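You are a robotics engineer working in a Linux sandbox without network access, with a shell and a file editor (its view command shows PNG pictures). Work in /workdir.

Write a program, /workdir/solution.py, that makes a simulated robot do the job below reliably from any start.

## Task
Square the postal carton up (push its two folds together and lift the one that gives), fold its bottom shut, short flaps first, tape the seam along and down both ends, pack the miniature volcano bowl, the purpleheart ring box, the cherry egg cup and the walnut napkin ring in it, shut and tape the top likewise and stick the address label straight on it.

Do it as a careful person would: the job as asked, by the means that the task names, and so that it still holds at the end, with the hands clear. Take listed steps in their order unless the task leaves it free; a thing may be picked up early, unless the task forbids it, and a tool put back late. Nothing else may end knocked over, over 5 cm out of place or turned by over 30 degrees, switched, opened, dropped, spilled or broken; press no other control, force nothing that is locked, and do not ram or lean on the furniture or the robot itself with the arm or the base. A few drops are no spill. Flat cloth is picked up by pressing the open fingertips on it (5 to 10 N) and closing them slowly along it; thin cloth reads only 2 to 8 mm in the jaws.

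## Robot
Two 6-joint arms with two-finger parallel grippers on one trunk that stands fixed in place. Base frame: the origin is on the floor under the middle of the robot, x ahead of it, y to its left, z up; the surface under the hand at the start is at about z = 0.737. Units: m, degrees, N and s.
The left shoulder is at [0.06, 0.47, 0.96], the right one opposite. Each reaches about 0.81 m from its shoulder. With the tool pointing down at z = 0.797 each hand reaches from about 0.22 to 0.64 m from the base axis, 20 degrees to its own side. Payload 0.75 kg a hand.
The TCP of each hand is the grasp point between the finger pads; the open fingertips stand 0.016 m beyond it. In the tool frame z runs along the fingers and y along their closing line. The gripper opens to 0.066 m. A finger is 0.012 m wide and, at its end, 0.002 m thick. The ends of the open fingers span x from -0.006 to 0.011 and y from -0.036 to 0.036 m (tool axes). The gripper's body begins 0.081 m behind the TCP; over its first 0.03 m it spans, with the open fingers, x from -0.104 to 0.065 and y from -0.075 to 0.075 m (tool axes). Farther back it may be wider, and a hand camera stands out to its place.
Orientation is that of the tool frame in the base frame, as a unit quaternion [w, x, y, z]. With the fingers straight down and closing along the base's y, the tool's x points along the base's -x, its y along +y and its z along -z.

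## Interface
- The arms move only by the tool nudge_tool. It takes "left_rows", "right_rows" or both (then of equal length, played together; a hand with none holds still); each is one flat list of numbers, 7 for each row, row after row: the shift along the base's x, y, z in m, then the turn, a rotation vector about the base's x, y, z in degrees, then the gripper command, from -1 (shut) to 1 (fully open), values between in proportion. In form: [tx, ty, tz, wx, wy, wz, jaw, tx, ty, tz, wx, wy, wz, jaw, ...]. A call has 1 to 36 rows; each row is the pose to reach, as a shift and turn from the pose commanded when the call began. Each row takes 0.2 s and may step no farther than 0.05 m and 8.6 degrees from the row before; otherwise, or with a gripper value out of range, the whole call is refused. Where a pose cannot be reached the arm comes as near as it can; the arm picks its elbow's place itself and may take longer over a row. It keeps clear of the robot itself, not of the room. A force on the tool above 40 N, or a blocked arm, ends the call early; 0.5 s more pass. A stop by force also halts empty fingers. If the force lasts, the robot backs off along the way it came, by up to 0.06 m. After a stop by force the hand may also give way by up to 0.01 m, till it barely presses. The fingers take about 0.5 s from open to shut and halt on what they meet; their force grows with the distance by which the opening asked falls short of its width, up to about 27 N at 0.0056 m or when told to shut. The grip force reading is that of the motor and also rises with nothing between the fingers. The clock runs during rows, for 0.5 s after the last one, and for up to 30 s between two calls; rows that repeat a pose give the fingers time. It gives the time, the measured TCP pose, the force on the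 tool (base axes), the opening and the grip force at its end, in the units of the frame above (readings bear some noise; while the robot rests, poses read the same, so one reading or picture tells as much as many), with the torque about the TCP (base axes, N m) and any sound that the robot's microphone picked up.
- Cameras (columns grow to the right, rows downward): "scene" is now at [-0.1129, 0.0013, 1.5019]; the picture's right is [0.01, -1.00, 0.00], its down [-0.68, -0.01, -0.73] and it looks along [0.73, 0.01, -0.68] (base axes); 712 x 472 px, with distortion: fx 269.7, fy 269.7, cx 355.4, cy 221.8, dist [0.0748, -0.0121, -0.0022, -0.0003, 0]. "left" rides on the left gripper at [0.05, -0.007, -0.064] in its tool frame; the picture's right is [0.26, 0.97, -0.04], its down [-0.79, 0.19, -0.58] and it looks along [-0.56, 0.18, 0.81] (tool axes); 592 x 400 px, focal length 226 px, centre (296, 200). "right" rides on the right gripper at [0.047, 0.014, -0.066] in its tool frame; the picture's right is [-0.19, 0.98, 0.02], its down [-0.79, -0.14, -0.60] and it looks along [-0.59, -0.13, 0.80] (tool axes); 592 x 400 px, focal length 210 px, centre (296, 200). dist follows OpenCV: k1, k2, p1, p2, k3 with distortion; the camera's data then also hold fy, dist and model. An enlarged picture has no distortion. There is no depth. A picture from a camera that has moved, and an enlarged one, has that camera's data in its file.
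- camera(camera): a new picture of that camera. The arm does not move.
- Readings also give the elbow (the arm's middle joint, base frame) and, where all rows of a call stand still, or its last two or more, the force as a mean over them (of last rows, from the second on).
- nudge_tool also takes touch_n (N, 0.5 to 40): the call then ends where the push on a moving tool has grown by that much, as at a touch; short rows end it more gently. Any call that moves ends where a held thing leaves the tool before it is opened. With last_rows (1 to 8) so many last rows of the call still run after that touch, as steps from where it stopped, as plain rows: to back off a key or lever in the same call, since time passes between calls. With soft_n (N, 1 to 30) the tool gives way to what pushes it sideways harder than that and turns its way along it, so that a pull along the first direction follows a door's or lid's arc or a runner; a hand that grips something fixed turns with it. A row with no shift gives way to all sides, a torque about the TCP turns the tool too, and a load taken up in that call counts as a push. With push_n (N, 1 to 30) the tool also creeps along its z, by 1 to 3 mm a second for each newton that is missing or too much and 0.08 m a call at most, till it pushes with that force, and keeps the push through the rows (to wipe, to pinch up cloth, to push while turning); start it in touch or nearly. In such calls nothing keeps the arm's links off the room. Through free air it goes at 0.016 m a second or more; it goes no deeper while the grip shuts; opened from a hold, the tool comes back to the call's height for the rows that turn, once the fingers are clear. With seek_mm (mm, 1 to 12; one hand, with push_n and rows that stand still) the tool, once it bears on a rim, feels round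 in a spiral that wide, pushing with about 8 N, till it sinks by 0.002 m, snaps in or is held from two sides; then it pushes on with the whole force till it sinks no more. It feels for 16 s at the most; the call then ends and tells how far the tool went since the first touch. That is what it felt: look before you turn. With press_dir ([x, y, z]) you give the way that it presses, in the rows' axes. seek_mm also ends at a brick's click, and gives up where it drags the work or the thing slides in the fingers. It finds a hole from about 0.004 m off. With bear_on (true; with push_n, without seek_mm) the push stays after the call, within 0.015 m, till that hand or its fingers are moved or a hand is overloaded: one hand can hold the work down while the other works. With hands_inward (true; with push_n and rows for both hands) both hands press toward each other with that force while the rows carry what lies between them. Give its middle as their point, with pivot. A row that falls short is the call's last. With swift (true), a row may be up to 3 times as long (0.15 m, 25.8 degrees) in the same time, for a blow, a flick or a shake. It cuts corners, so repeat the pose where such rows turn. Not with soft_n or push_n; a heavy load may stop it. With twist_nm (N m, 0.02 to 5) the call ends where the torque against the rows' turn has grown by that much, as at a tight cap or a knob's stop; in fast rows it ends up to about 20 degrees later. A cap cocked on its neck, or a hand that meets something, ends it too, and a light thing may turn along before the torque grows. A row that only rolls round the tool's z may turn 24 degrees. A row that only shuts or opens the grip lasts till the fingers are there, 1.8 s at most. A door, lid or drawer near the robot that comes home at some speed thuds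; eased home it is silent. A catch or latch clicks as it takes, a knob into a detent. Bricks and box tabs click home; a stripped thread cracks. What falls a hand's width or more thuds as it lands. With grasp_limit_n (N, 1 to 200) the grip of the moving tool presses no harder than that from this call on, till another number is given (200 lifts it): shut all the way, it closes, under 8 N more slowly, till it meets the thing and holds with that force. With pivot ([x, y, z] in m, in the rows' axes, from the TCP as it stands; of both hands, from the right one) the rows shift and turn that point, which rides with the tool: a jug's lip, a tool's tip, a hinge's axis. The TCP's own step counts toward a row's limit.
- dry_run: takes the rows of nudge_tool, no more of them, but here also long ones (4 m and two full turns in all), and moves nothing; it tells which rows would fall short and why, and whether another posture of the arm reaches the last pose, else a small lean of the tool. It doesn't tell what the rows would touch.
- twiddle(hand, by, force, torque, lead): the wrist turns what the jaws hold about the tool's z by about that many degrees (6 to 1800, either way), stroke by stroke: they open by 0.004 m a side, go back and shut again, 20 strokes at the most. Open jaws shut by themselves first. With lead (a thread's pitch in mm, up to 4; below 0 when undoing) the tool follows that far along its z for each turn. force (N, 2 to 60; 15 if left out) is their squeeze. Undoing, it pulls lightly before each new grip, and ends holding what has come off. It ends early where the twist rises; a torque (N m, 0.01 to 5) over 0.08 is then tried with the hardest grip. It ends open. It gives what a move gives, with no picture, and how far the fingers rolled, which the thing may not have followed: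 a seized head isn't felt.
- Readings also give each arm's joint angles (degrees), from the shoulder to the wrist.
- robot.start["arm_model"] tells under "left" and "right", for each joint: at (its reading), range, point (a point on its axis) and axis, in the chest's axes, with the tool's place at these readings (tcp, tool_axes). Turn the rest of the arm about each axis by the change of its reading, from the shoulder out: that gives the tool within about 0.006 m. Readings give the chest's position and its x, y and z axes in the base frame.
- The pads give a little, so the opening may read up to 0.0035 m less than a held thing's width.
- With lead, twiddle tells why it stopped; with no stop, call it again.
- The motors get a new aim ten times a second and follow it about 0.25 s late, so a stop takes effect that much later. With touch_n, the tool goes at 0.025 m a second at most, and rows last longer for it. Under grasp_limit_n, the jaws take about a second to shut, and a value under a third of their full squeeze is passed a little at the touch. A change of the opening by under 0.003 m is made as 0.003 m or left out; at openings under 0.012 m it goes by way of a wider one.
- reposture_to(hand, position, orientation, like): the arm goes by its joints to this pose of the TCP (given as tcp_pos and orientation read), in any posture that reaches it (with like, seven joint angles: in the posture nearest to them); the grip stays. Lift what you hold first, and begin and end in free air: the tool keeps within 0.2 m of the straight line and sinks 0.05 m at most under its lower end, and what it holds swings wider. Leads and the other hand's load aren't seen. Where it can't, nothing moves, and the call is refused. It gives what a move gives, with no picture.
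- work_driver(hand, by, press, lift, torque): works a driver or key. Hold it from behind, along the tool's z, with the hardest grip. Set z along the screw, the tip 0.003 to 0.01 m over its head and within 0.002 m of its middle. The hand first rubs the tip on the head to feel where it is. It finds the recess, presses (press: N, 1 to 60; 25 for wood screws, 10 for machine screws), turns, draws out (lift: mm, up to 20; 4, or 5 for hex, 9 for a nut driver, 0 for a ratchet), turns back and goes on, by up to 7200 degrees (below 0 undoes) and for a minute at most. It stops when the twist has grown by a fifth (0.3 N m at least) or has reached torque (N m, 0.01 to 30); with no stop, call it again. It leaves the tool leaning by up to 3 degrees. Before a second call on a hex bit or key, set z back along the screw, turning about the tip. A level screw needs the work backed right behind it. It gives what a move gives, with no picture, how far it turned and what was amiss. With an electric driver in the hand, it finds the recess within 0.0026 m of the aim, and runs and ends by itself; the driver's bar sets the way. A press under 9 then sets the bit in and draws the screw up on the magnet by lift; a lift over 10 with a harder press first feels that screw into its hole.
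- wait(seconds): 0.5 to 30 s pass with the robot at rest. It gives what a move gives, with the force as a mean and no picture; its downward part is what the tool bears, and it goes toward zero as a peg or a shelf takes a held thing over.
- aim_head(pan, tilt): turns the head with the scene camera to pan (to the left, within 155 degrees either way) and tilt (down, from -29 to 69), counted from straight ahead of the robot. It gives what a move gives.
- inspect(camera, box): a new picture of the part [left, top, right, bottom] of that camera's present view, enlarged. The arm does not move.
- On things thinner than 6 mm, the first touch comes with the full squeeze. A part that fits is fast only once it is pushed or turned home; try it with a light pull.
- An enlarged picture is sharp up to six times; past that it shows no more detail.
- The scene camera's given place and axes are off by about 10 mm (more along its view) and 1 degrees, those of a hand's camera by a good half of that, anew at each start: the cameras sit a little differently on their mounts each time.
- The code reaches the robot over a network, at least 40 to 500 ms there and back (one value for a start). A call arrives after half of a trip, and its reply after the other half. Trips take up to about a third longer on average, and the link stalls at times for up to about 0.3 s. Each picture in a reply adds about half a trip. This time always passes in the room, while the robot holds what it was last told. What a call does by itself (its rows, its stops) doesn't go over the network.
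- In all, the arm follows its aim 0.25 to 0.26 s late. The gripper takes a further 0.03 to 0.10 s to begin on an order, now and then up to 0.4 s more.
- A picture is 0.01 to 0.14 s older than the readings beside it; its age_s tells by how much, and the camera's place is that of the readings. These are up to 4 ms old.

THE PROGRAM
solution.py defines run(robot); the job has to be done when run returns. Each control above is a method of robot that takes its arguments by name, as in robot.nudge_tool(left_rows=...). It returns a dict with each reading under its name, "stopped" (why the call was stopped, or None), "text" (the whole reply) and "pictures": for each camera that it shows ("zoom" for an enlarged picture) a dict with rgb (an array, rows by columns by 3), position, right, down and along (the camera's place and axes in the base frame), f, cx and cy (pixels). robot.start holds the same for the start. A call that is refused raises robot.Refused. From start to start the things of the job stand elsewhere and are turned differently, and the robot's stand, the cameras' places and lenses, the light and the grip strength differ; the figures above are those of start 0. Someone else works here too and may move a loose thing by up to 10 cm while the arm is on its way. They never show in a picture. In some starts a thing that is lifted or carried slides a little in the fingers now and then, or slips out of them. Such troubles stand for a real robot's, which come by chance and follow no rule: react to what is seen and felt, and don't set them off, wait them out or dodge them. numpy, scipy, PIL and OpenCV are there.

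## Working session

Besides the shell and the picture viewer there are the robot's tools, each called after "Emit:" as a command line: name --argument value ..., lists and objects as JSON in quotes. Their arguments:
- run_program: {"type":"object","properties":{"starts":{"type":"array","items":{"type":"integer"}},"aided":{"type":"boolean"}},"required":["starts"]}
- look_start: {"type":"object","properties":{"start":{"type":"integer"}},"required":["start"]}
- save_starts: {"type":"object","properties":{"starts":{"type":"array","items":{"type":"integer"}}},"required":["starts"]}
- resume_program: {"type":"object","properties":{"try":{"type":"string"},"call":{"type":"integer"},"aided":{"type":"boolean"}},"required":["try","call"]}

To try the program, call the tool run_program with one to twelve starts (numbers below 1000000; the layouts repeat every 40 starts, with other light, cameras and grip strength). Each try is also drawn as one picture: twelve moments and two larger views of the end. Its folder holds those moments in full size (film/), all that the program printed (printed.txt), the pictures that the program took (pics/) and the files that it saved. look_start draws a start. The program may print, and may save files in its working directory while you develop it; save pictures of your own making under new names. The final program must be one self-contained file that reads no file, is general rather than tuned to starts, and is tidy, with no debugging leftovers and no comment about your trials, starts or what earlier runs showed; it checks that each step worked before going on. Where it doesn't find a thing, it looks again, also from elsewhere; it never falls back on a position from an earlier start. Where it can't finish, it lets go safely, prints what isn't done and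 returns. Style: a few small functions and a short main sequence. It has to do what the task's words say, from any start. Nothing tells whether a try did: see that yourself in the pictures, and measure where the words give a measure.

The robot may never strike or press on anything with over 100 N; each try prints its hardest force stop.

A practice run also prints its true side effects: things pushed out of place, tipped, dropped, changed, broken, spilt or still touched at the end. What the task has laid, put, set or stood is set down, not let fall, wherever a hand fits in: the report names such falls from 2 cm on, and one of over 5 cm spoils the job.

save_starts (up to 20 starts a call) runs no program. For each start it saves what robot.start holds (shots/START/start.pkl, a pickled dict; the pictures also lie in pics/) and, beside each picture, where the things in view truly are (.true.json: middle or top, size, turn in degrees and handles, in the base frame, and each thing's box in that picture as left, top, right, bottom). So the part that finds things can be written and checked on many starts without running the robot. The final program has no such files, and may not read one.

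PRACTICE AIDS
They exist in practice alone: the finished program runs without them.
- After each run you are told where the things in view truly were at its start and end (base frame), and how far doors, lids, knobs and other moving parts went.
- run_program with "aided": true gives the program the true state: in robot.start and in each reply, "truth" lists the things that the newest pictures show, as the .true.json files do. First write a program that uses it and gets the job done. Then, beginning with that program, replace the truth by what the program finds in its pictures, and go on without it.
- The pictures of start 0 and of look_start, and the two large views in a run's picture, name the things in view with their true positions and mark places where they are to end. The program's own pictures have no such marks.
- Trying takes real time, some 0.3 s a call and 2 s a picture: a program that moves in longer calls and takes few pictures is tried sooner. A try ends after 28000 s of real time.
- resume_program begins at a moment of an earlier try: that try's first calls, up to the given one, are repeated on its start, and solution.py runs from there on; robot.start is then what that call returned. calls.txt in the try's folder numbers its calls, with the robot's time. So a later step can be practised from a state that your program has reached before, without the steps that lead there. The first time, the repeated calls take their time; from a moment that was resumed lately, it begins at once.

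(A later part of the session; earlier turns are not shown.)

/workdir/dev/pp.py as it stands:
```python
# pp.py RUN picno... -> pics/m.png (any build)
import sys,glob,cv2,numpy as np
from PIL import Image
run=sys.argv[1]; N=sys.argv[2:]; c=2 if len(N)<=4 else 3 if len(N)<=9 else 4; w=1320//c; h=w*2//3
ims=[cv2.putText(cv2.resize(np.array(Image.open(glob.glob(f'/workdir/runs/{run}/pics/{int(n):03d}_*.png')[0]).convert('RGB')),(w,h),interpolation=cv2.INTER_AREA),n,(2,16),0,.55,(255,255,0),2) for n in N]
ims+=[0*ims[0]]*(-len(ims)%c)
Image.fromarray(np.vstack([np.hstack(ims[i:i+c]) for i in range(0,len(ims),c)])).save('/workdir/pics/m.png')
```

View /workdir/runs/123_start421/film.png

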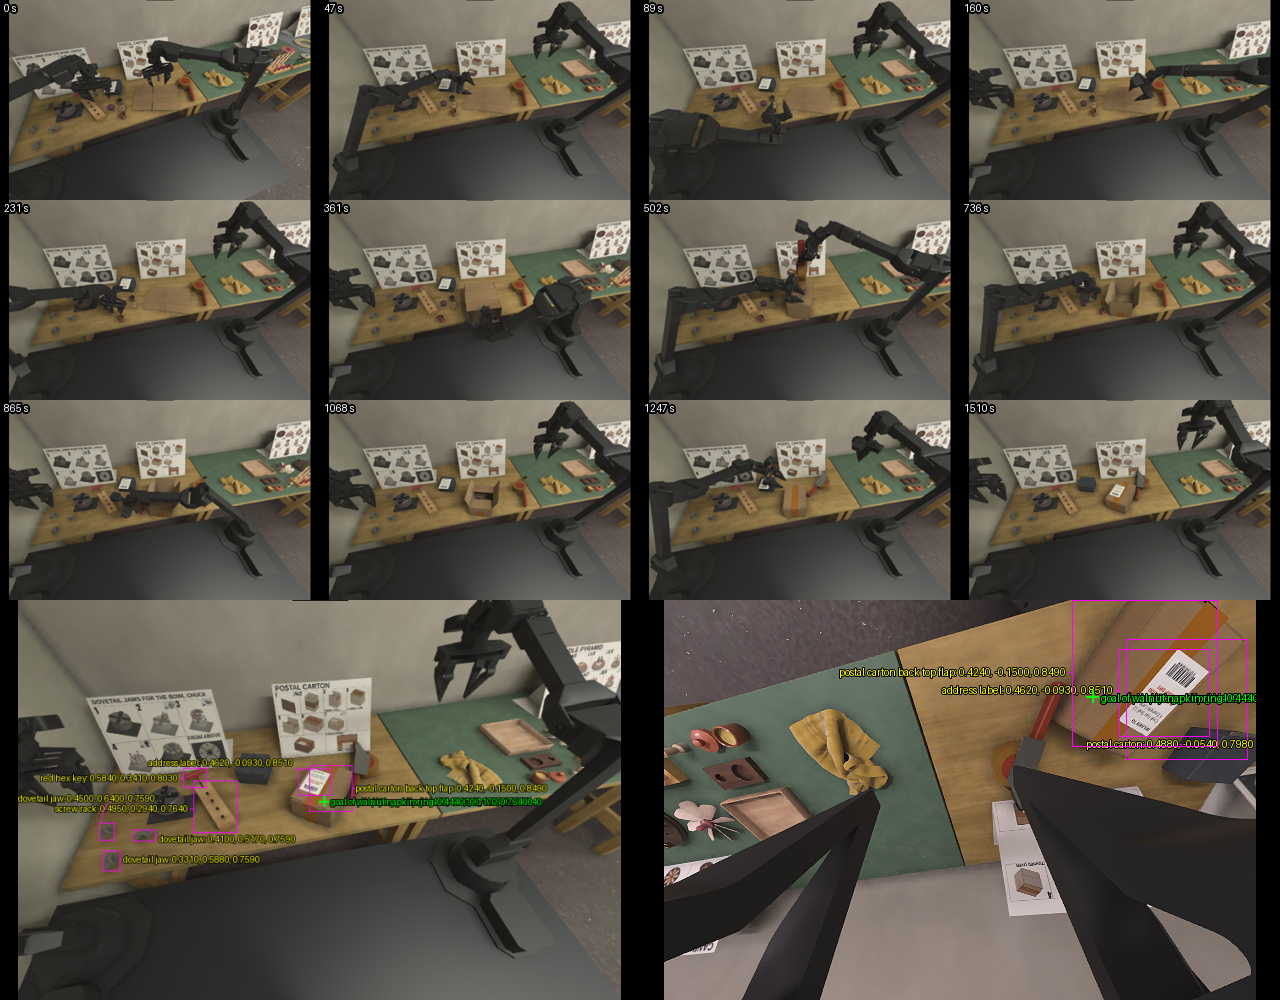

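```bash
cd /workdir; cat src/g_tape.py src/i_job.py; ls runs/123_start421/pics/*.png | xargs -n1 basename | awk -F_ '$1>560{printf "%s%s ", $1, substr($2,1,1)}'
```

```text
ROLLER, NOSE, GRIP, TAIL = np.array([[0.141, -0.05, 0.029], [0.153, -0.05, 0], [-0.05, -0.017, 0.023], [-0.12, -0.017, 0.024]])
SIDES = [Pose(up * Z, turn(Y, -pitch) @ turn(X, roll)) for roll, pitch, up in ((0, 0, 0), (180, 4, 0.056), (-90, 20, 0.05), (90, 7, 0.045))]
GUN = Tool(np.array([0.142, 0.036, 0.136]), np.array([0.085, -0.02, 0.085]), 4.4)
DROOP = turn((4, 1, 2.5), -4.8) @ turn(Y, -48) @ turn(X, 180)
HELD = Pose(GUN.tip - DROOP @ ROLLER, DROOP)


def on_gun(gun, droop, slip=0.0):
    """The right hand on the handle of the tape gun, which has its nose on the table and droops by an angle."""
    return Pose(gun.p + gun.R @ (NOSE + turn(Y, droop) @ (GRIP - slip * X - NOSE)), tool_axes(-Z, gun.R[:, 0]), SHUT)


def wrist_within(arm, pose, sign):
    """The pose with the wrist rolled one way round, and short of its stop."""
    q = arm.angles(pose)
    if q is None:
        raise Failed("the tape gun is out of reach")
    sign = sign or np.sign(q[6])
    q[6] = sign * min(sign * q[6] % 360, 173)
    return pose._replace(R=arm.pose(q).R), sign


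def gun_way(arm, gun, slip=0.0, droop=48):
    """The hand lifts the handle, and the gun droops in the fingers until the handle rests against the hand."""
    sign = wrist_within(arm, on_gun(gun, 0), 0)[1]
    way = [wrist_within(arm, on_gun(gun, angle, slip), sign)[0] for angle in np.linspace(0, droop, 5)]
    return way + [above(way[-1], 0.04)]


def topple_gun(g, gun):
    """Push the gun, which stands on its edge, over onto its plate."""
    start, end = (tip_at(gun.p + gun.R @ (0.037, 0.009, z) + 0.03 * Z, tool_axes(slope(X, -75), -X), SHUT) for z in (0.09, 0))
    g.approach("tape gun", right=above(start, 0.1))
    g.right.move(start, end, above(end), step=0.01)


def turn_gun_over(g, gun):
    """Let the gun hang from the end of its handle, and lay it down the other way."""
    along, arm = unit(gun.R[:, 0] * (1, 1, 0)), g.right
    hands = [Pose(gun.p + gun.R @ TAIL, turn(Z, yaw) @ tool_axes(slope(along, pitch), along), SHUT) for pitch in (-90, -115, -65) for yaw in (0, 15)]
    grip, hanging = max(([hand, shifted(hand, 0.14 * along + 0.32 * Z)] for hand in hands), key=partial(ease, arm))
    way = [Pose((0.56, -0.45, g.table) + turn(Y, angle) @ (TAIL - NOSE), tool_axes(slope(X, -90 + angle / 3), -X), SHUT) for angle in range(90, -1, -10)]
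    g.approach("tape gun", right=above(grip, 0.1)._replace(jaw=OPEN))
    arm.move(grip._replace(jaw=OPEN), grip, step=0.012, hold=3, grasp_limit_n=10)
    check_grip(arm, "tape gun", 0.012)
    arm.move(hanging, step=0.015)
    note(g, 'hanging', 'tape gun')  # dbg
    arm.swing(above(way[0], 0.05))
    arm.move(*way, way[-1]._replace(jaw=OPEN), step=0.012, hold=3)
    arm.move(above(arm.goal), grasp_limit_n=200)


def recover_gun(g):
    """Find the gun that has slipped from the hand, on whichever side it lies, and get it onto its plate."""
    for _ in range(4):
        g.swing(*PARK)
        last = g.things["tape gun"]
        thing = g.see("tape gun", [last._replace(shape=partial(placed, rigid_shape("tape gun"), side), place=(*last.place[:2], yaw))
                                   for side in SIDES for yaw in (0, 180)])
        gun = moved(thing.shape.args[1], thing.pose.R, 0 * Z, thing.pose.p)
        log('  !! fallen gun', fmt(gun.p * 1000), fmt(gun.R[:, 2] * 100))  # dbg
        if gun.R[2, 2] > 0.5:
            return gun
        (topple_gun if gun.R[2, 2] > -0.5 else turn_gun_over)(g, gun)
    raise Failed("the tape gun lies on the wrong side")


def take_gun(g):
    """Pick the gun up. If it has been moved, it is to go back to a place between the old and the new one."""
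    gun = recover_gun(g) if g.gun_out else g.see("tape gun").pose
    back = g.gun_home.pose.p - gun.p
    if norm(back) > 0.035 and not g.gun_out:
        g.gun_home = g.gun_home._replace(place=(*(gun.p + 0.035 * unit(back))[:2], bearing(gun.R[:, 0])))
    way, arm = gun_way(g.right, gun), g.right
    g.approach("tape gun", right=above(way[0], 0.15)._replace(jaw=OPEN))
    arm.move(above(way[0], 0.045)._replace(jaw=0.6), free=True)
    arm.move(way[0]._replace(jaw=0.6), way[0], step=0.012, hold=3, grasp_limit_n=10)
    check_grip(arm, "tape gun", 0.012)
    arm.tool, g.gun_out = GUN, True
    arm.move(*way[1:], step=0.015, hold=5)
    arm.move(way[-1], above(way[0], 0.3), step=0.02, grasp_limit_n=200)
    g.swing(*PARK)


def see_hang(g):
    """Look how far the held gun has slid along its handle, and how far it droops."""
    def model(slip, *turns):
        R = g.right.R @ DROOP @ Rot.from_rotvec(np.radians(turns)).as_matrix()
        return placed(rigid_shape("tape gun"), Pose(g.right.p - R @ (GRIP - slip * X), R))
    guesses = (0.012, 0, 0, 0), (0.04, 0, 25, 0), (0.08, 0, 35, 0)
    shot = g.look(np.vstack([corners(model(*guess)) for guess in guesses]), 0.04)
    slip, _, droop, _ = best_of(fit(shot, model, guess, (0.012, 8, 10, 8), (16, 8, 4, 2)) for guess in guesses)[1]
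    log('  hang', fmt(V(slip * 1000, droop)))  # dbg
    return slip, 48 + droop


def put_gun(g):
    """Lay the gun back in its place. One that has slid in the fingers is laid down under the hand, to be taken anew."""
    arm, home = g.right, g.gun_home
    arm.move(PARK[1]._replace(jaw=SHUT))
    slip, droop = see_hang(g)
    slid = slip > 0.03 or droop > 58
    g.things["tape gun"] = gun = home._replace(place=(0.475, home.place[1], 180)) if slid else home
    way = (gun_way(arm, gun.pose, slip, droop) if slid else gun_way(arm, gun.pose, 0.012))[::-1]
    arm.swing(above(way[0], 0.03) if slid else above(way[-1], 0.3))
    arm.move(*way[:2], step=0.02)
    arm.tool = FINGERS
    arm.move(*way[2:], step=0.012, grasp_limit_n=10)
    arm.move(way[-1]._replace(jaw=0.6), hold=2, grasp_limit_n=200)
    arm.move(above(arm.goal, 0.15))
    g.gun_out = slid
    note(g, 'gun back', 'tape gun')  # dbg


def tidy_up(g):
    if g.gun_out:
        take_gun(g)
        put_gun(g)


def on_lid(box, along, across, force=0.0):
    """Both left fingers on the shut flaps, so far toward the robot and to the right."""
    return tip_at(box.lid - along * box.seam - across * box.left + 0.006 * Z, tool_axes(slope(-box.left, -30), -Z), 0.6, -force * Z)


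def see_shut(g, flaps):
    match, thing = g.look_closely("carton", [as_thing(g.carton._replace(flaps=flaps), g.table)])
    seen(g, 'carton', thing, match)  # dbg
    return as_carton(thing)


def hold_flaps(g):
    """Lay the left fingers across both long flaps, at the near end of the seam."""
    on, (inward, _, up) = partial(on_lid, g.carton, 0.065), FLAP * slope(X, 90 - min(g.carton.flaps[2], 53))
    past_edge = above(on(SHORT / 2 - inward + 0.015), up)
    g.left.swing(above(past_edge, 0.04))
    g.left.move(above(past_edge, 0.015), free=True)
    g.left.move(above(past_edge, -0.01), on(0.014, 8), on(0.014, 12), step=0.008)
    box = see_shut(g, 4 * [88])
    if min(box.flaps[::2]) < 72:
        raise Failed("the long flaps did not stay down")
    g.hoped, g.carton = [box._replace(flaps=g.carton.flaps)], box._replace(flaps=LEVEL)


def hold_box(g):
    """Move the left fingers to the left flap, clear of the tape."""
    on = partial(on_lid, g.carton, 0.015, -0.056)
    g.left.move(above(g.left.goal, 0.02), above(on(), 0.018), step=0.015, free=True)
    g.left.move(on(), on(13), step=0.008)


class Taping:
    """Steers the roller of the held gun by sight. Places are (toward the robot, right, up) from the middle of the lid."""

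    def __init__(self, g):
        self.g, self.arm, self.held, self.error = g, g.right, HELD, np.zeros(6)
        self.match, self.error = self.find(g.look(corners(self.model(*self.error)), 0.05))
        note_gun(self, self.match, True)  # dbg
        if self.match < 0.35 or norm(self.error[3:]) > 14:
            raise Failed("the tape gun hangs askew")
        self.adopt()
        hold_flaps(g)
        self.box = g.carton

    def find(self, shot, hiders=()):
        return fit(shot, self.model, np.zeros(6), (0.003, 0.003, 0.003, 8, 8, 8), (16, 8, 4, 2, 1), hiders)

    def adopt(self):
        """Take the way in which the gun was last seen to sit in the hand as given."""
        gun, arm = self.gun(self.error), self.arm
        self.held, self.error, self.fix = Pose((gun.p - arm.p) @ arm.R, arm.R.T @ gun.R), np.zeros(6), np.zeros(3)
        arm.tool = GUN._replace(tip=self.held.p + self.held.R @ ROLLER)

    def gun(self, error):
        """The gun's pose, if the hand is off by a shift and the gun has turned in it about its own axes."""
        R = self.arm.R @ Rot.from_rotvec(self.held.R @ np.radians(error[3:])).as_matrix()
        return Pose(self.arm.p + error[:3] + R @ self.held.p, R @ self.held.R)

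    def model(self, *error):
        return placed(rigid_shape("tape gun"), self.gun(error))

    def sight(self):
        """Look where the box is, and at which place the roller."""
        g, box = self.g, as_thing(self.g.carton, self.g.table)
        shot, hiders = g.look(corners([*self.model(*self.error), *box.parts[::3]]), 0.025), [corners(box.parts)]
        found = [fit(shot, self.model, guess, (0.002, 0.002, 0.002, 5, 5, 2.5), hiders=hiders) for guess in (self.error, np.zeros(6))]
        match, self.error = best_of(found if best_of(found)[0] > 0.7 * self.match else [*found, self.find(shot, hiders)])
        x, y, yaw = fit(shot, lambda *place: box.model(*place, *box.place[3:]), box.place[:3], (0.004, 0.004, 2), hiders=self.model(*self.error))[1]
        g.carton, gun = g.carton._replace(centre=np.array([x, y, g.carton.centre[2]]), yaw=yaw), self.gun(self.error)
        note_gun(self, match, False)  # dbg
        if match < 0.5 * self.match or norm(g.carton.centre - self.box.centre) > 0.02:
            raise Failed("the tape gun or the box gave way")
        return (gun.p + gun.R @ ROLLER - g.carton.lid) @ axes(-g.carton.seam)

    def pose(self, place, tilt, push=NO_PUSH):
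        """The hand's pose for a place of the roller. The gun leans toward the robot by the tilt, as far as the arm allows."""
        B = axes(-self.g.carton.seam)
        R = B @ turn(Y, tilt) @ np.column_stack([-Z, -X, Y]) @ turn(Y, max(0, tilt - 10) / 15) @ self.held.R.T
        pose = Pose(self.g.carton.lid + B @ (place + self.fix) - R @ self.arm.tool.tip, R, SHUT, B @ push)
        return pose if 20 < tilt < 60 or ease(self.arm, [pose]) > 0.6 else self.pose(place, tilt + np.sign(40 - tilt), push)

    def go(self, *steps, step=0.006):
        self.arm.move(*(self.pose(*s) for s in steps), step=step)

    def correct(self, place, normal=NO_PUSH, gain=1.0):
        """Look how far the roller is from a place, and allow for that from now on.

        Along a normal it is the push that counts, and behind the box only the way to the side can be seen."""
        arm, miss = self.arm, (self.sight() - place) * (Y if max(place[::2]) < 0 else 1)
        lag = (arm.p - arm.goal.p + (arm.R - arm.goal.R) @ arm.tool.tip) @ axes(-self.g.carton.seam)
        self.fix += gain * (normal * ((lag + miss) @ normal) - miss)
        log('miss', fmt(miss * 1000), 'lag', fmt(lag * 1000), 'fix', fmt(self.fix * 1000))  # dbg
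        if np.abs(self.fix).max() > 0.07:
            raise Failed("the tape gun does not follow the seam")
        return miss

    def aim(self, place, tilt):
        """Take the roller to a place in free air."""
        for _ in range(3):
            if norm(self.error[3:]) > 9:
                log('  adopt', fmt(self.error[3:]))  # dbg
                self.adopt()
            self.go((place, tilt), step=0.015)
            if norm(self.correct(place, gain=0.8) / (2, 1, 2)) < 0.004:
                break

    def set_on(self, place, tilt, normal, drift):
        """Bring the roller up to the card, so far aside as it drifts when it is pressed on."""
        self.aim(place + 0.018 * normal, tilt)
        self.fix[1] -= drift
        self.go((place, tilt))

    def roll(self, start, end, tilt, normal, force, stride):
        """Press the roller on and roll it in strides. Where it strays or sticks it is set on anew, since dragging would twist the gun."""
        places, way, k, drift = np.linspace(start, end, int(np.ceil(norm(end - start) / stride)) + 1), unit(end - start), 0, 0.0
        for _ in range(7):
            self.set_on(places[k] - (0.008 * way if k else 0), tilt, normal, drift)
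            free, first = self.fix + drift * Y, k
            for k in range(first, len(places)):
                self.go((places[k], tilt, force * (0.2 * way - normal)))
                miss = self.correct(places[k], normal, 0.7)
                astray = abs(miss[1]) > 0.006 or miss @ way < -0.012
                if astray:
                    break
            self.arm.move(shifted(self.arm.goal, axes(-self.g.carton.seam) @ normal * 0.012)._replace(push=NO_PUSH), step=0.006)
            self.fix += normal * ((free - self.fix) @ normal) if not astray else free - self.fix
            if not astray:
                return
            k, drift = max(k - 1, 0), drift + np.clip(0.7 * miss[1], -0.004, 0.004) * (k == first)
        raise Failed("the tape gun does not follow the seam")


def tape(g):
    """Hold the long flaps down, roll tape up the far end, along the seam and down the near end, and cut it there."""
    def at(along, height):
        return np.array([along, 0.003 if along < 0 else 0.0015 if height > 0 else -0.0015, height])
    take_gun(g)
    t, end = Taping(g), LONG / 2 + BOARD + 0.012
    t.go((at(-0.14, 0.03) + 0.14 * Y, 6), step=0.02)
    t.aim(at(-0.14, 0.025), 6)
    t.roll(at(-end, -0.048), at(-end, -0.006), 6, -X, 4.5, 0.021)
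    t.go((at(-end - 0.015, 0.028), 6))
    t.roll(at(-0.095, 0.012), at(-0.01, 0.012), 6, Z, 6.5, 0.03)
    hold_box(g)
    t.roll(at(-0.02, 0.012), at(0.098, 0.012), 6, Z, 6.5, 0.03)
    t.go((at(0.1, 0.026), 15), (at(0.11, 0.03), 60), (at(end + 0.025, 0.026), 84), step=0.012)
    g.left.move(g.left.goal._replace(push=g.left.goal.push - 4 * g.carton.seam))
    t.roll(at(end, -0.014), at(end, -0.052), 84, X, 5, 0.022)
    t.go((at(end, -0.052), 59, -2 * X), (at(end, -0.052), 44, -2 * X), (at(end - 0.005, -0.052), 33, -2 * X))
    t.go((at(0.16, -0.05), 30), (at(0.16, 0.08), 30), step=0.015)
    g.left.move(g.left.goal._replace(push=-10 * Z), above(g.left.goal))
    put_gun(g)


def covered(shot, box, start, end, slack):
    """Whether a strip that is more orange than the card runs all the way between two places of the box, give or take some sideways."""
    line = box.lid + np.linspace(start, end, 12) @ [box.seam, Z]

    def orange(*offsets):
        return sample(shot.tone, shot.pixel(line[:, None] + np.outer(offsets, box.left))).mean(1) @ (0, 1, 1)
    marks = max((orange(c - 0.014, c - 0.008, c + 0.008, c + 0.014) - orange(c - 0.045, c - 0.035, c + 0.035, c + 0.045)
                 for c in np.linspace(-slack, slack, 9)), key=np.mean)
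    log('  covered', fmt(marks * 100))  # dbg
    return np.sort(marks)[1] > 0.15


def taped(g):
    """Look at the seam and the near end with the head, and at the far end with the right hand's camera."""
    box, end = see_shut(g, LEVEL), LONG / 2 + BOARD
    shot = g.look(corners(g.things["carton"].parts[::3]), 0.02)
    if not (covered(shot, box, (0.098, 0), (-0.098, 0), 0.005) & covered(shot, box, (-end, -0.008), (-end, -0.045), 0.005)):
        return False
    g.carton = box
    centre_box(g)
    box, side = g.carton, heading(g.carton.yaw - 35)
    g.right.swing(Pose(box.lid + end * box.seam + 0.055 * side + 0.04 * Z, tool_axes(slope(box.left, -78), side), OPEN))
    shot = g.look(box.lid + end * box.seam - 0.03 * Z, 0.09, "right")
    g.swing(*PARK)
    return covered(shot, box, (end, -0.012), (end, -0.028), 0.02)


def lift_clear(arm, height):
    """Draw a hand back and take it up; by the shoulder alone where that is out of reach."""
    way = [above(shifted(arm.goal, -0.035 * arm.R[:, 2]), up) for up in (0.005, height - 0.02)]
    arm.move(*way if ease(arm, way) > -0.5 else [arm.pose(arm.q - 15 * np.eye(7)[1])._replace(jaw=arm.goal.jaw)], step=0.015)


def let_go(g):
    """Put down what the hands hold and take them clear."""
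    trouble = Failed, g.robot.Refused
    if g.right.tool.weight and g.right.gap > 0.012:
        with suppress(*trouble):
            lift_clear(g.right, np.clip(1.1 - g.right.p[2], 0.09, 0.14))
        with suppress(*trouble):
            put_gun(g)
    for arm in g.arms:
        arm.tool = FINGERS
        with suppress(*trouble):
            g.call("wait", seconds=1)
            if arm.goal.jaw == SHUT and arm.gap > 0.001:
                feel_down(arm, 0.25)
            arm.move(Pose(arm.p, arm.R, min(OPEN, (arm.gap + 0.012) / 0.033 - 1)), hold=2, grasp_limit_n=200)
            lift_clear(arm, np.clip(1 - arm.p[2], 0.04, 0.2))


def until(g, step, done):
    """Take a step, and again as long as a look shows that it is not done."""
    reason = "it did not work"
    for g.attempt in range(6):
        g.hoped = []
        begin(g, step)  # dbg
        try:
            centre_box(g)
            step(g)
        except (Failed, g.robot.Refused) as trouble:
            reason = trouble
            note(g, f'FAILED {trouble} @{traceback.extract_tb(trouble.__traceback__)[1].lineno}')  # dbg
            let_go(g)
        see_carton(g, *g.hoped, g.carton)
        with suppress(Failed):
            if done(g):
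                return
    raise Failed(reason)


def shutting(end):
    return [(f"folding the short {end} flaps", fold_short_flaps, lambda g: min(g.carton.flaps[1::2]) > 82 - 5 * g.attempt),
            (f"folding the long {end} flaps", fold_long_flaps, lambda g: min(g.carton.flaps[::2]) > 48 - 6 * g.attempt),
            (f"taping the {end}", tape, taped)]


JOB = [("squaring the carton up", square_up, lambda g: g.carton.angle > 75),
       ("standing it on end", stand, lambda g: g.carton.upright),
       *shutting("bottom"),
       ("turning it over", tip_over, lambda g: g.carton.upright and g.carton.base),
       ("spreading the top flaps", spread_flaps, lambda g: max(g.carton.flaps[::2]) < 15 * g.attempt - 6),
       *((f"packing thing {k}", pack_one, lambda g, k=k: len(unpacked(g)) <= 4 - k) for k in (1, 2, 3, 4)),
       *shutting("top"),
       ("laying the label on", lay_label, lambda g: see_label(g)[0] > 0.3),
       ("pressing it on straight", press_label, labelled),
       ("putting the tape gun back", tidy_up, lambda g: not g.gun_out)]


def run(robot):
    g, to_do = Worker(robot), list(JOB)
    try:
        survey(g)
        while to_do:
            until(g, *to_do[0][1:])
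            del to_do[0]
        print("The carton is packed, taped and labelled.")
    except Exception as trouble:
        let_go(g)
        print(f"Stopped, as {trouble}. Not done: " + "; ".join(name for name, _, _ in to_do))
563z 565z 566z 580z 589z 597z 598z 601z 609z 613z 616z 618z 620z 622z 625z 627z 629z 633z 636z 638z 640z 642z 647z 649z 653z 655z 657z 659z 661z 666z 668z 671z 674z 676z 678z 681z 683z 685z 691z 702z 703z 704z 706z 712z 714r 715z 717z 718z 721z 728z 730z 741z 742z 743z 761z 762z 763z 764z 765z 769z 772z 773z 789z 790z 791z 799z 807z 816z 824z 832z 
```

```bash
cd /workdir/dev; python3 pp.py 123_start421 685 691 702 703 704 712 763 765 769 772 773 789 790 791 799 832; grep -n "" ../runs/123_start421/calls.txt | sed -n '630,735p' | awk '{printf "%s %s %s | ", $1,$2,substr($4,1,5)}'
```

```text
630:630 1227.9 nudge | 631:631 1230.9 nudge | 632:632 1232.7 nudge | 633:633 1236.8 nudge | 634:634 1236.9 inspe | 635:635 1241.8 nudge | 636:636 1242.7 repos | 637:637 1244.3 wait | 638:638 1245.5 nudge | 639:639 1247.3 nudge | 640:640 1249.0 wait | 641:641 1250.2 nudge | 642:642 1251.9 nudge | 643:643 1256.2 nudge | 644:644 1256.3 inspe | 645:645 1257.4 inspe | 646:646 1258.1 inspe | 647:647 1263.7 nudge | 648:648 1263.8 inspe | 649:649 1265.8 nudge | 650:650 1267.5 nudge | 651:651 1270.3 nudge | 652:652 1272.7 nudge | 653:653 1277.2 nudge | 654:654 1277.5 inspe | 655:655 1282.6 nudge | 656:656 1282.7 camer | 657:657 1283.0 inspe | 658:658 1287.3 nudge | 659:659 1287.4 inspe | 660:660 1287.7 inspe | 661:661 1292.8 nudge | 662:662 1297.0 nudge | 663:663 1297.1 inspe | 664:664 1299.3 nudge | 665:665 1301.6 nudge | 666:666 1305.8 nudge | 667:667 1309.7 nudge | 668:668 1313.1 nudge | 669:669 1313.2 inspe | 670:670 1315.8 nudge | 671:671 1316.0 inspe | 672:672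 1317.3 nudge | 673:673 1320.4 nudge | 674:674 1321.7 nudge | 675:675 1323.7 nudge | 676:676 1325.0 nudge | 677:677 1327.8 nudge | 678:678 1329.7 nudge | 679:679 1330.9 nudge | 680:680 1335.8 nudge | 681:681 1340.4 nudge | 682:682 1340.6 inspe | 683:683 1341.2 inspe | 684:684 1341.5 inspe | 685:685 1344.7 nudge | 686:686 1345.9 nudge | 687:687 1348.8 nudge | 688:688 1349.6 nudge | 689:689 1352.5 nudge | 690:690 1353.3 nudge | 691:691 1356.1 nudge | 692:692 1357.0 nudge | 693:693 1359.8 nudge | 694:694 1360.6 nudge | 695:695 1363.5 nudge | 696:696 1364.4 nudge | 697:697 1367.2 nudge | 698:698 1368.0 nudge | 699:699 1370.9 nudge | 700:700 1372.1 nudge | 701:701 1375.3 nudge | 702:702 1375.4 inspe | 703:703 1376.0 inspe | 704:704 1376.3 inspe | 705:705 1377.3 inspe | 706:706 1398.5 inspe | 707:707 1404.2 nudge | 708:708 1405.4 nudge | 709:709 1405.5 inspe | 710:710 1410.6 nudge | 711:711 1411.8 nudge | 712:712 1411.9 inspe | 713:713 1414.8 inspe | 714:714 1419.7 nudge | 715:715 1421.0 nudge | 716:716 1422.9 nudge | 717:717 1423.8 repos | 718:718 1424.6 repos | 719:719 1426.3 wait | 720:720 1427.5 nudge | 721:721 1429.1 nudge | 722:722 1430.8 wait | 723:723 1431.9 nudge | 724:724 1432.9 nudge | 725:725 1434.2 nudge | 726:726 1437.0 nudge | 727:727 1441.7 nudge | 728:728 1442.9 nudge | 729:729 1443.0 inspe | 730:730 1443.8 inspe | 731:731 1447.0 inspe | 732:732 1449.6 wait | 733:733 1450.8 nudge | 734:734 1452.5 nudge | 735:735 1454.1 wait | 
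```

View /workdir/pics/m.png

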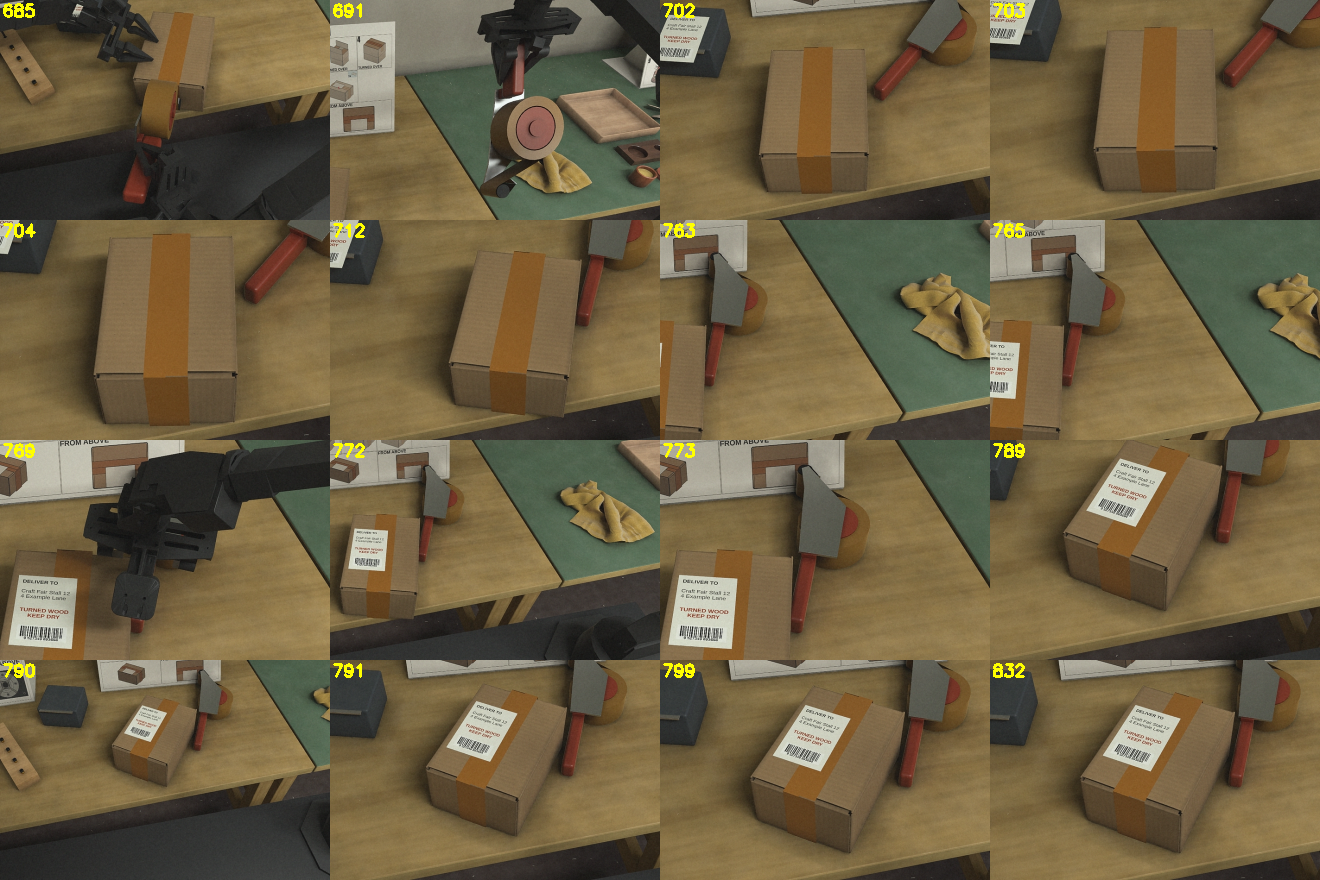

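```bash
cd /workdir; cat src/b_plan.py; grep -n "def centre_box" -B45 -A40 src/f_carton.py
```

```text
Solid = namedtuple("Solid", "centre along half round top")
PLATFORM = Solid(np.zeros(3), X, (0.165, 0.7), 0.0, 0.835)
TABLE = Solid(np.zeros(3), X, (2, 2), 0.0, 0.75)
TABLE_BACK = Solid(np.array([0.89, 0, 0]), X, (0.2, 1), 0.0, 1.01)
FINGER = np.array([(x * s, y, z, r) for s in (1, -1) for x, y, z, r in (
    (4, 1, 14, 2), (7, 4, 0, 4.5), (9, 7, -15, 7.5), (11, 12, -35, 12), (13, 12, -58, 13))]) / 1000
BODY = np.array([(0, y, z, 18) for y in range(-60, 61, 30) for z in (-89, -118)] + [
    (0, 0, -150, 35), (0, 0, -195, 38), (-42, 0, -125, 18), (-88, 0, -120, 26), (52, 0, -78, 12)]) / 1000


def heading(degrees):
    return turn(Z, degrees) @ X


def bearing(v):
    return np.degrees(np.arctan2(v[1], v[0]))


def slope(u, degrees):
    """The direction that rises from a level one by so many degrees."""
    return np.cos(np.radians(degrees)) * u + np.sin(np.radians(degrees)) * Z


def axes(along):
    """Level axes: along, to its left, and up."""
    return np.array([[along[0], -along[1], 0], [along[1], along[0], 0], [0, 0, 1]])


def balls(pose):
    """The hand as a set of balls: their centres and radii."""
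    finger = FINGER + [0, (pose.jaw + 1) * 0.0165, 0, 0]
    both = np.vstack([finger, finger * [1, -1, 1, 1], BODY])
    return pose.p + both[:, :3] @ pose.R.T, both[:, 3]


def distance(points, solid):
    """How far points are from an upright block with rounded corners."""
    d = np.abs((points - solid.centre) @ axes(solid.along))[..., :2] - solid.half
    side = norm(np.maximum(d, 0), axis=-1) + np.minimum(d.max(-1), 0) - solid.round
    over = points[..., 2] - solid.top
    return np.hypot(np.maximum(side, 0), np.maximum(over, 0)) + np.minimum(np.maximum(side, over), 0)


def clearance(pose, solids):
    centres, radii = balls(pose)
    return min(((distance(centres, solid) - radii).min() for solid in solids), default=1)


def ease(arm, poses, solids=()):
    """Above 0 if the arm reaches these poses and touches nothing; 1 with room to spare."""
    worst = 1.0
    for pose in poses:
        q = arm.angles(pose)
        if margin(q) < 0:
            return -9.0
        worst = min(worst, margin(q) / 10, (q[3] - 18) / 20, (q[5] - 15) / 12, (165 - abs(q[4])) / 15,
                    (clearance(pose, [PLATFORM]) - 0.017) / 0.005, clearance(pose, solids) / 0.015)
    return worst


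def shifted(pose, by):
    return pose._replace(p=pose.p + by)


def above(pose, height=0.08):
    return shifted(pose, height * Z)._replace(push=NO_PUSH)


def moved(pose, R, about, to):
    """A pose that rides on a thing which turns about a point and takes that point to another."""
    return pose._replace(p=to + R @ (pose.p - about), R=R @ pose.R, push=R @ pose.push)


def finger_at(point, R, side, push=NO_PUSH, gap=0.066):
    """The pose that puts the tip of one open finger, that toward a side, at a point."""
    return tip_at(point - gap / 2 * R[:, 1] * np.sign(R[:, 1] @ side), R, gap / 0.033 - 1, push)


def gap(a, b):
    """The level gap from the outline of one block to another block."""
    edge = np.linspace(-1, 1, 13)
    outline = np.array([(*p, 0) for t in edge for s in (-1, 1) for p in ((t, s), (s, t))]) * [*a.half, 0]
    return distance(a.centre + outline @ axes(a.along).T, b._replace(top=9)).min() - a.round


def bounds(parts, yaw):
    """The upright block around some parts."""
    points = corners(parts) @ turn(Z, yaw)
    low, high = points.min(0), points.max(0)
    half = (high - low)[:2] / 2
    radius = half.min() if parts[0].shape[1] > 4 else 0.0
    return Solid(turn(Z, yaw) @ (*low[:2] + half, low[2]), heading(yaw), half - radius, radius, high[2])


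def free_way(arm, pose, solids):
    """The rows that take an arm to a pose by its joints, with the shoulder raised as far as the room asks."""
    q, jaw, solids = arm.angles(pose), arm.goal.jaw if pose.jaw is None else pose.jaw, [PLATFORM, TABLE, *solids]
    if margin(q) < 0:
        raise Failed(f"a place is out of the {arm.side} arm's reach")

    def leg(a, b):
        poses = [arm.pose(angles) for angles in np.linspace(a, b, 9)]
        count = max(strides(*pair, 0.04 / 8, 7.5 / 8) for pair in zip(poses, poses[1:]))
        return [arm.pose(angles)._replace(jaw=jaw) for angles in np.linspace(a, b, count + 1)[1:]]
    ends, ways = [(end.p, clearance(end, solids)) for end in (arm.goal, pose._replace(jaw=jaw))], []
    for lifts in sorted(product((0, 7, 15, 25), repeat=2), key=sum):
        stops = [arm.q, *(np.array([arm.q, q]) - np.outer(lifts, np.eye(7)[1])), q]
        way = [row for a, b in zip(stops, stops[1:]) if norm(a - b) > 0 for row in leg(a, b)] or [pose._replace(jaw=jaw)]
        lack = max(min(0.035, *(room + 0.15 * norm(row.p - p) for p, room in ends)) - clearance(row, solids) for row in way)
        if lack < 0.004:
            return way
        ways.append((lack + sum(lifts) / 5000, way))
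    log('  !! tight swing', arm.side, round(1000 * min(w[0] for w in ways)))  # dbg
    return min(ways, key=lambda way: way[0])[1]


def feel_down(arm, depth=0.02):
    """Lower a hand bit by bit until it bears on something; gives how far it went."""
    before, start = arm.force[2], arm.goal.p[2]
    while arm.force[2] < max(before, 0) + 5 and arm.goal.p[2] > start - depth:
        arm.move(shifted(arm.goal, -0.0025 * Z))
    return start - arm.goal.p[2]
248-    arm.move(hold(0.012, 5), hold(0, 13), step=0.01)
249-
250-
251-def fold_long_flaps(g):
252-    """Fold both long flaps in, which also turns the box to suit the hands. Where one is in already, its hand holds the box by it."""
253-    def hands(box, *step):
254-        return {arm: pose for arm, pose in zip(g.arms, on_long_flaps(box, *step)) if arm not in holding}
255-
256-    def go(box, *steps, **options):
257-        g.move(*(hands(box, *step) for step in steps), **options)
258-    holding = [g.arms[np.argmax(g.carton.flaps[::2])]] if max(g.carton.flaps[::2]) > 35 else []
259-    shut = g.carton._replace(yaw=SEAM, angle=90, flaps=(53, 90, 53, 90))
260-    g.hoped = [shut]
261-    for arm in holding:
262-        hold_long_flap(arm, g.carton)
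263-    g.swing(*map(hands(g.carton, -45, 0.13).get, g.arms))
264-    go(g.carton, (-50, 0.065), free=True)
265-    go(g.carton, (-25, 0.06), (-5, 0.06), step=0.007)
266-    go(shut, (0, 0.06, 3), (20, 0.062, 6), (45, 0.065, 6), (70, 0.06, 6), (90, 0.052, 7), step=0.007)
267-    g.call("wait", seconds=6)
268-    note(g, 'long')  # dbg
269-    go(shut, (70, 0.056), (20, 0.07), (-45, 0.13), step=0.015)
270-    for arm in holding:
271-        arm.move(above(shifted(arm.goal, -0.06 * arm.goal.R[:, 2]), 0.06), step=0.015)
272-
273-
274-def on_walls(point, seam, roll, force=0.0, out=0.0, pitch=7):
275-    """The open fingers of both hands on the long walls; they grip only when nearly square to them."""
276-    for left in (np.cross(Z, seam), np.cross(seam, Z)):
277-        yield tip_at(point + (SHORT / 2 + BOARD + out) * left, tool_axes(slope(-left, -pitch), slope(-seam, 18 - roll)), 0.6, -force * left)
278-
279-
280-def carry_box(g, way, pitch=7, lift=0.018):
281-    """Squeeze the box between the hands and take it along a way of points, each with its seam and roll."""
282-    def on(at, force=0.0, out=0.0, up=0.0, steep=0):
283-        return on_walls(at[0] + up * Z, *at[1:], force, out, max(pitch, steep))
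284-    first, last = partial(on, way[0]), partial(on, way[-1])
285-    g.approach("carton", *first(0, 0.06, 0.1, 20))
286-    g.move(first(0, 0.015), free=True)
287-    g.move(first(0), first(8), step=0.008)
288-    g.move(*(on(at, 8, 0, lift) for at in way), last(8), last(0), step=0.012, swing=5)
289-    note(g, 'tipped')  # dbg
290-    g.move(last(0, 0.015, 0.005, 10), last(0, 0.025, 0.035, 15), last(0, 0.06, 0.1, 20), last(0, 0.06, 0.16, 20))
291-
292-
293:def centre_box(g):
294-    """Take the upright box back to the bench if it has got away from there. Once it has a bottom, it is slid."""
295-    box, bench = g.carton, bench_place(g).centre
296-    if box.upright and (norm((box.centre - bench)[:2] / (0.025, 0.04)) > 1 or abs(box.yaw - SEAM) > 14):
297-        to, pitch = box._replace(centre=np.array([*bench[:2], box.centre[2]]), yaw=SEAM), 25 if box.base else 7
298-        ways = [[(on.centre + 0.025 * Z - back * on.seam, on.seam, 90) for on in (box, to)] for back in (0, 0.03, 0.06)]
299-        way = max(ways, key=lambda way: min(0.3, *(ease(arm, [pose], g.solids("carton")) for at in way for out in (0, 0.03)
300-                                                   for arm, pose in zip(g.arms, on_walls(*at, 0, out, pitch)))))
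301-        log('  !! centre box', fmt((box.centre - bench)[:2] * 1000), round(box.yaw), round(1000 * (way[0][0] - box.centre) @ box.seam))  # dbg
302-        carry_box(g, way, pitch, 0 if box.base else 0.018)
303-        see_carton(g, to, box)
304-
305-
306-def tip_over(g):
307-    """Squeeze the box ahead of its middle and tip it onto the face that is toward the robot, higher up where things stand close."""
308-    box, bench, solids = g.carton, bench_place(g).centre, g.solids("carton")
309-    half, ahead, back, stance = (0.109, 0.012, 0.025, ON_END) if box.upright else (0.0545, 0.032, 0.02, UPRIGHT)
310-    to = bench - back * heading(SEAM)
311-
312-    def tipping(yaw, up):
313-        foot = np.array([*box.centre[:2], g.table]) + (ahead + 0.75 * up) * box.seam
314-        return [(foot + t * (to - foot) + slope(X, 90 * t) @ (0.13 + up, 0, half + ahead + 0.75 * up) * Z,
315-                 heading(box.yaw + t * (SEAM + yaw - box.yaw)), 90 * t) for t in np.linspace(0, 1, 10)]
316-    way = max((tipping(yaw, up) for up in (0, 0.006, 0.012) for yaw in (0, 5, 10)),
317-              key=lambda way: min(0.007, *(round(clearance(next(on_walls(*at)), solids), 3) for at in way)))
318-    log('  tip', round(1000 * (way[0][0][2] - g.table)), round(bearing(way[-1][1])))  # dbg
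319-    g.hoped = [Carton(to if box.upright else bench, bearing(way[-1][1]), 90, stance, base=True)]
320-    carry_box(g, way)
321-
322-
323-def in_long_flaps(box, angle, radius, force=0.0):
324-    """One finger of each hand on the inside of a long flap."""
325-    for inward, pitch in ((-box.left, 55), (box.left, 75)):
326-        point, push = on_flap(box.rim - SHORT / 2 * inward + BOARD * Z, inward, angle, radius, 1)
327-        yield finger_at(point + BOARD * push, tool_axes(slope(box.seam, -pitch), -box.seam), inward, -force * push)
328-
329-
330-def spread_flaps(g):
331-    """Bend the long flaps outward to make room for the hand."""
332-    def go(*steps, **options):
333-        g.move(*(in_long_flaps(g.carton, *step) for step in steps), **options)
```

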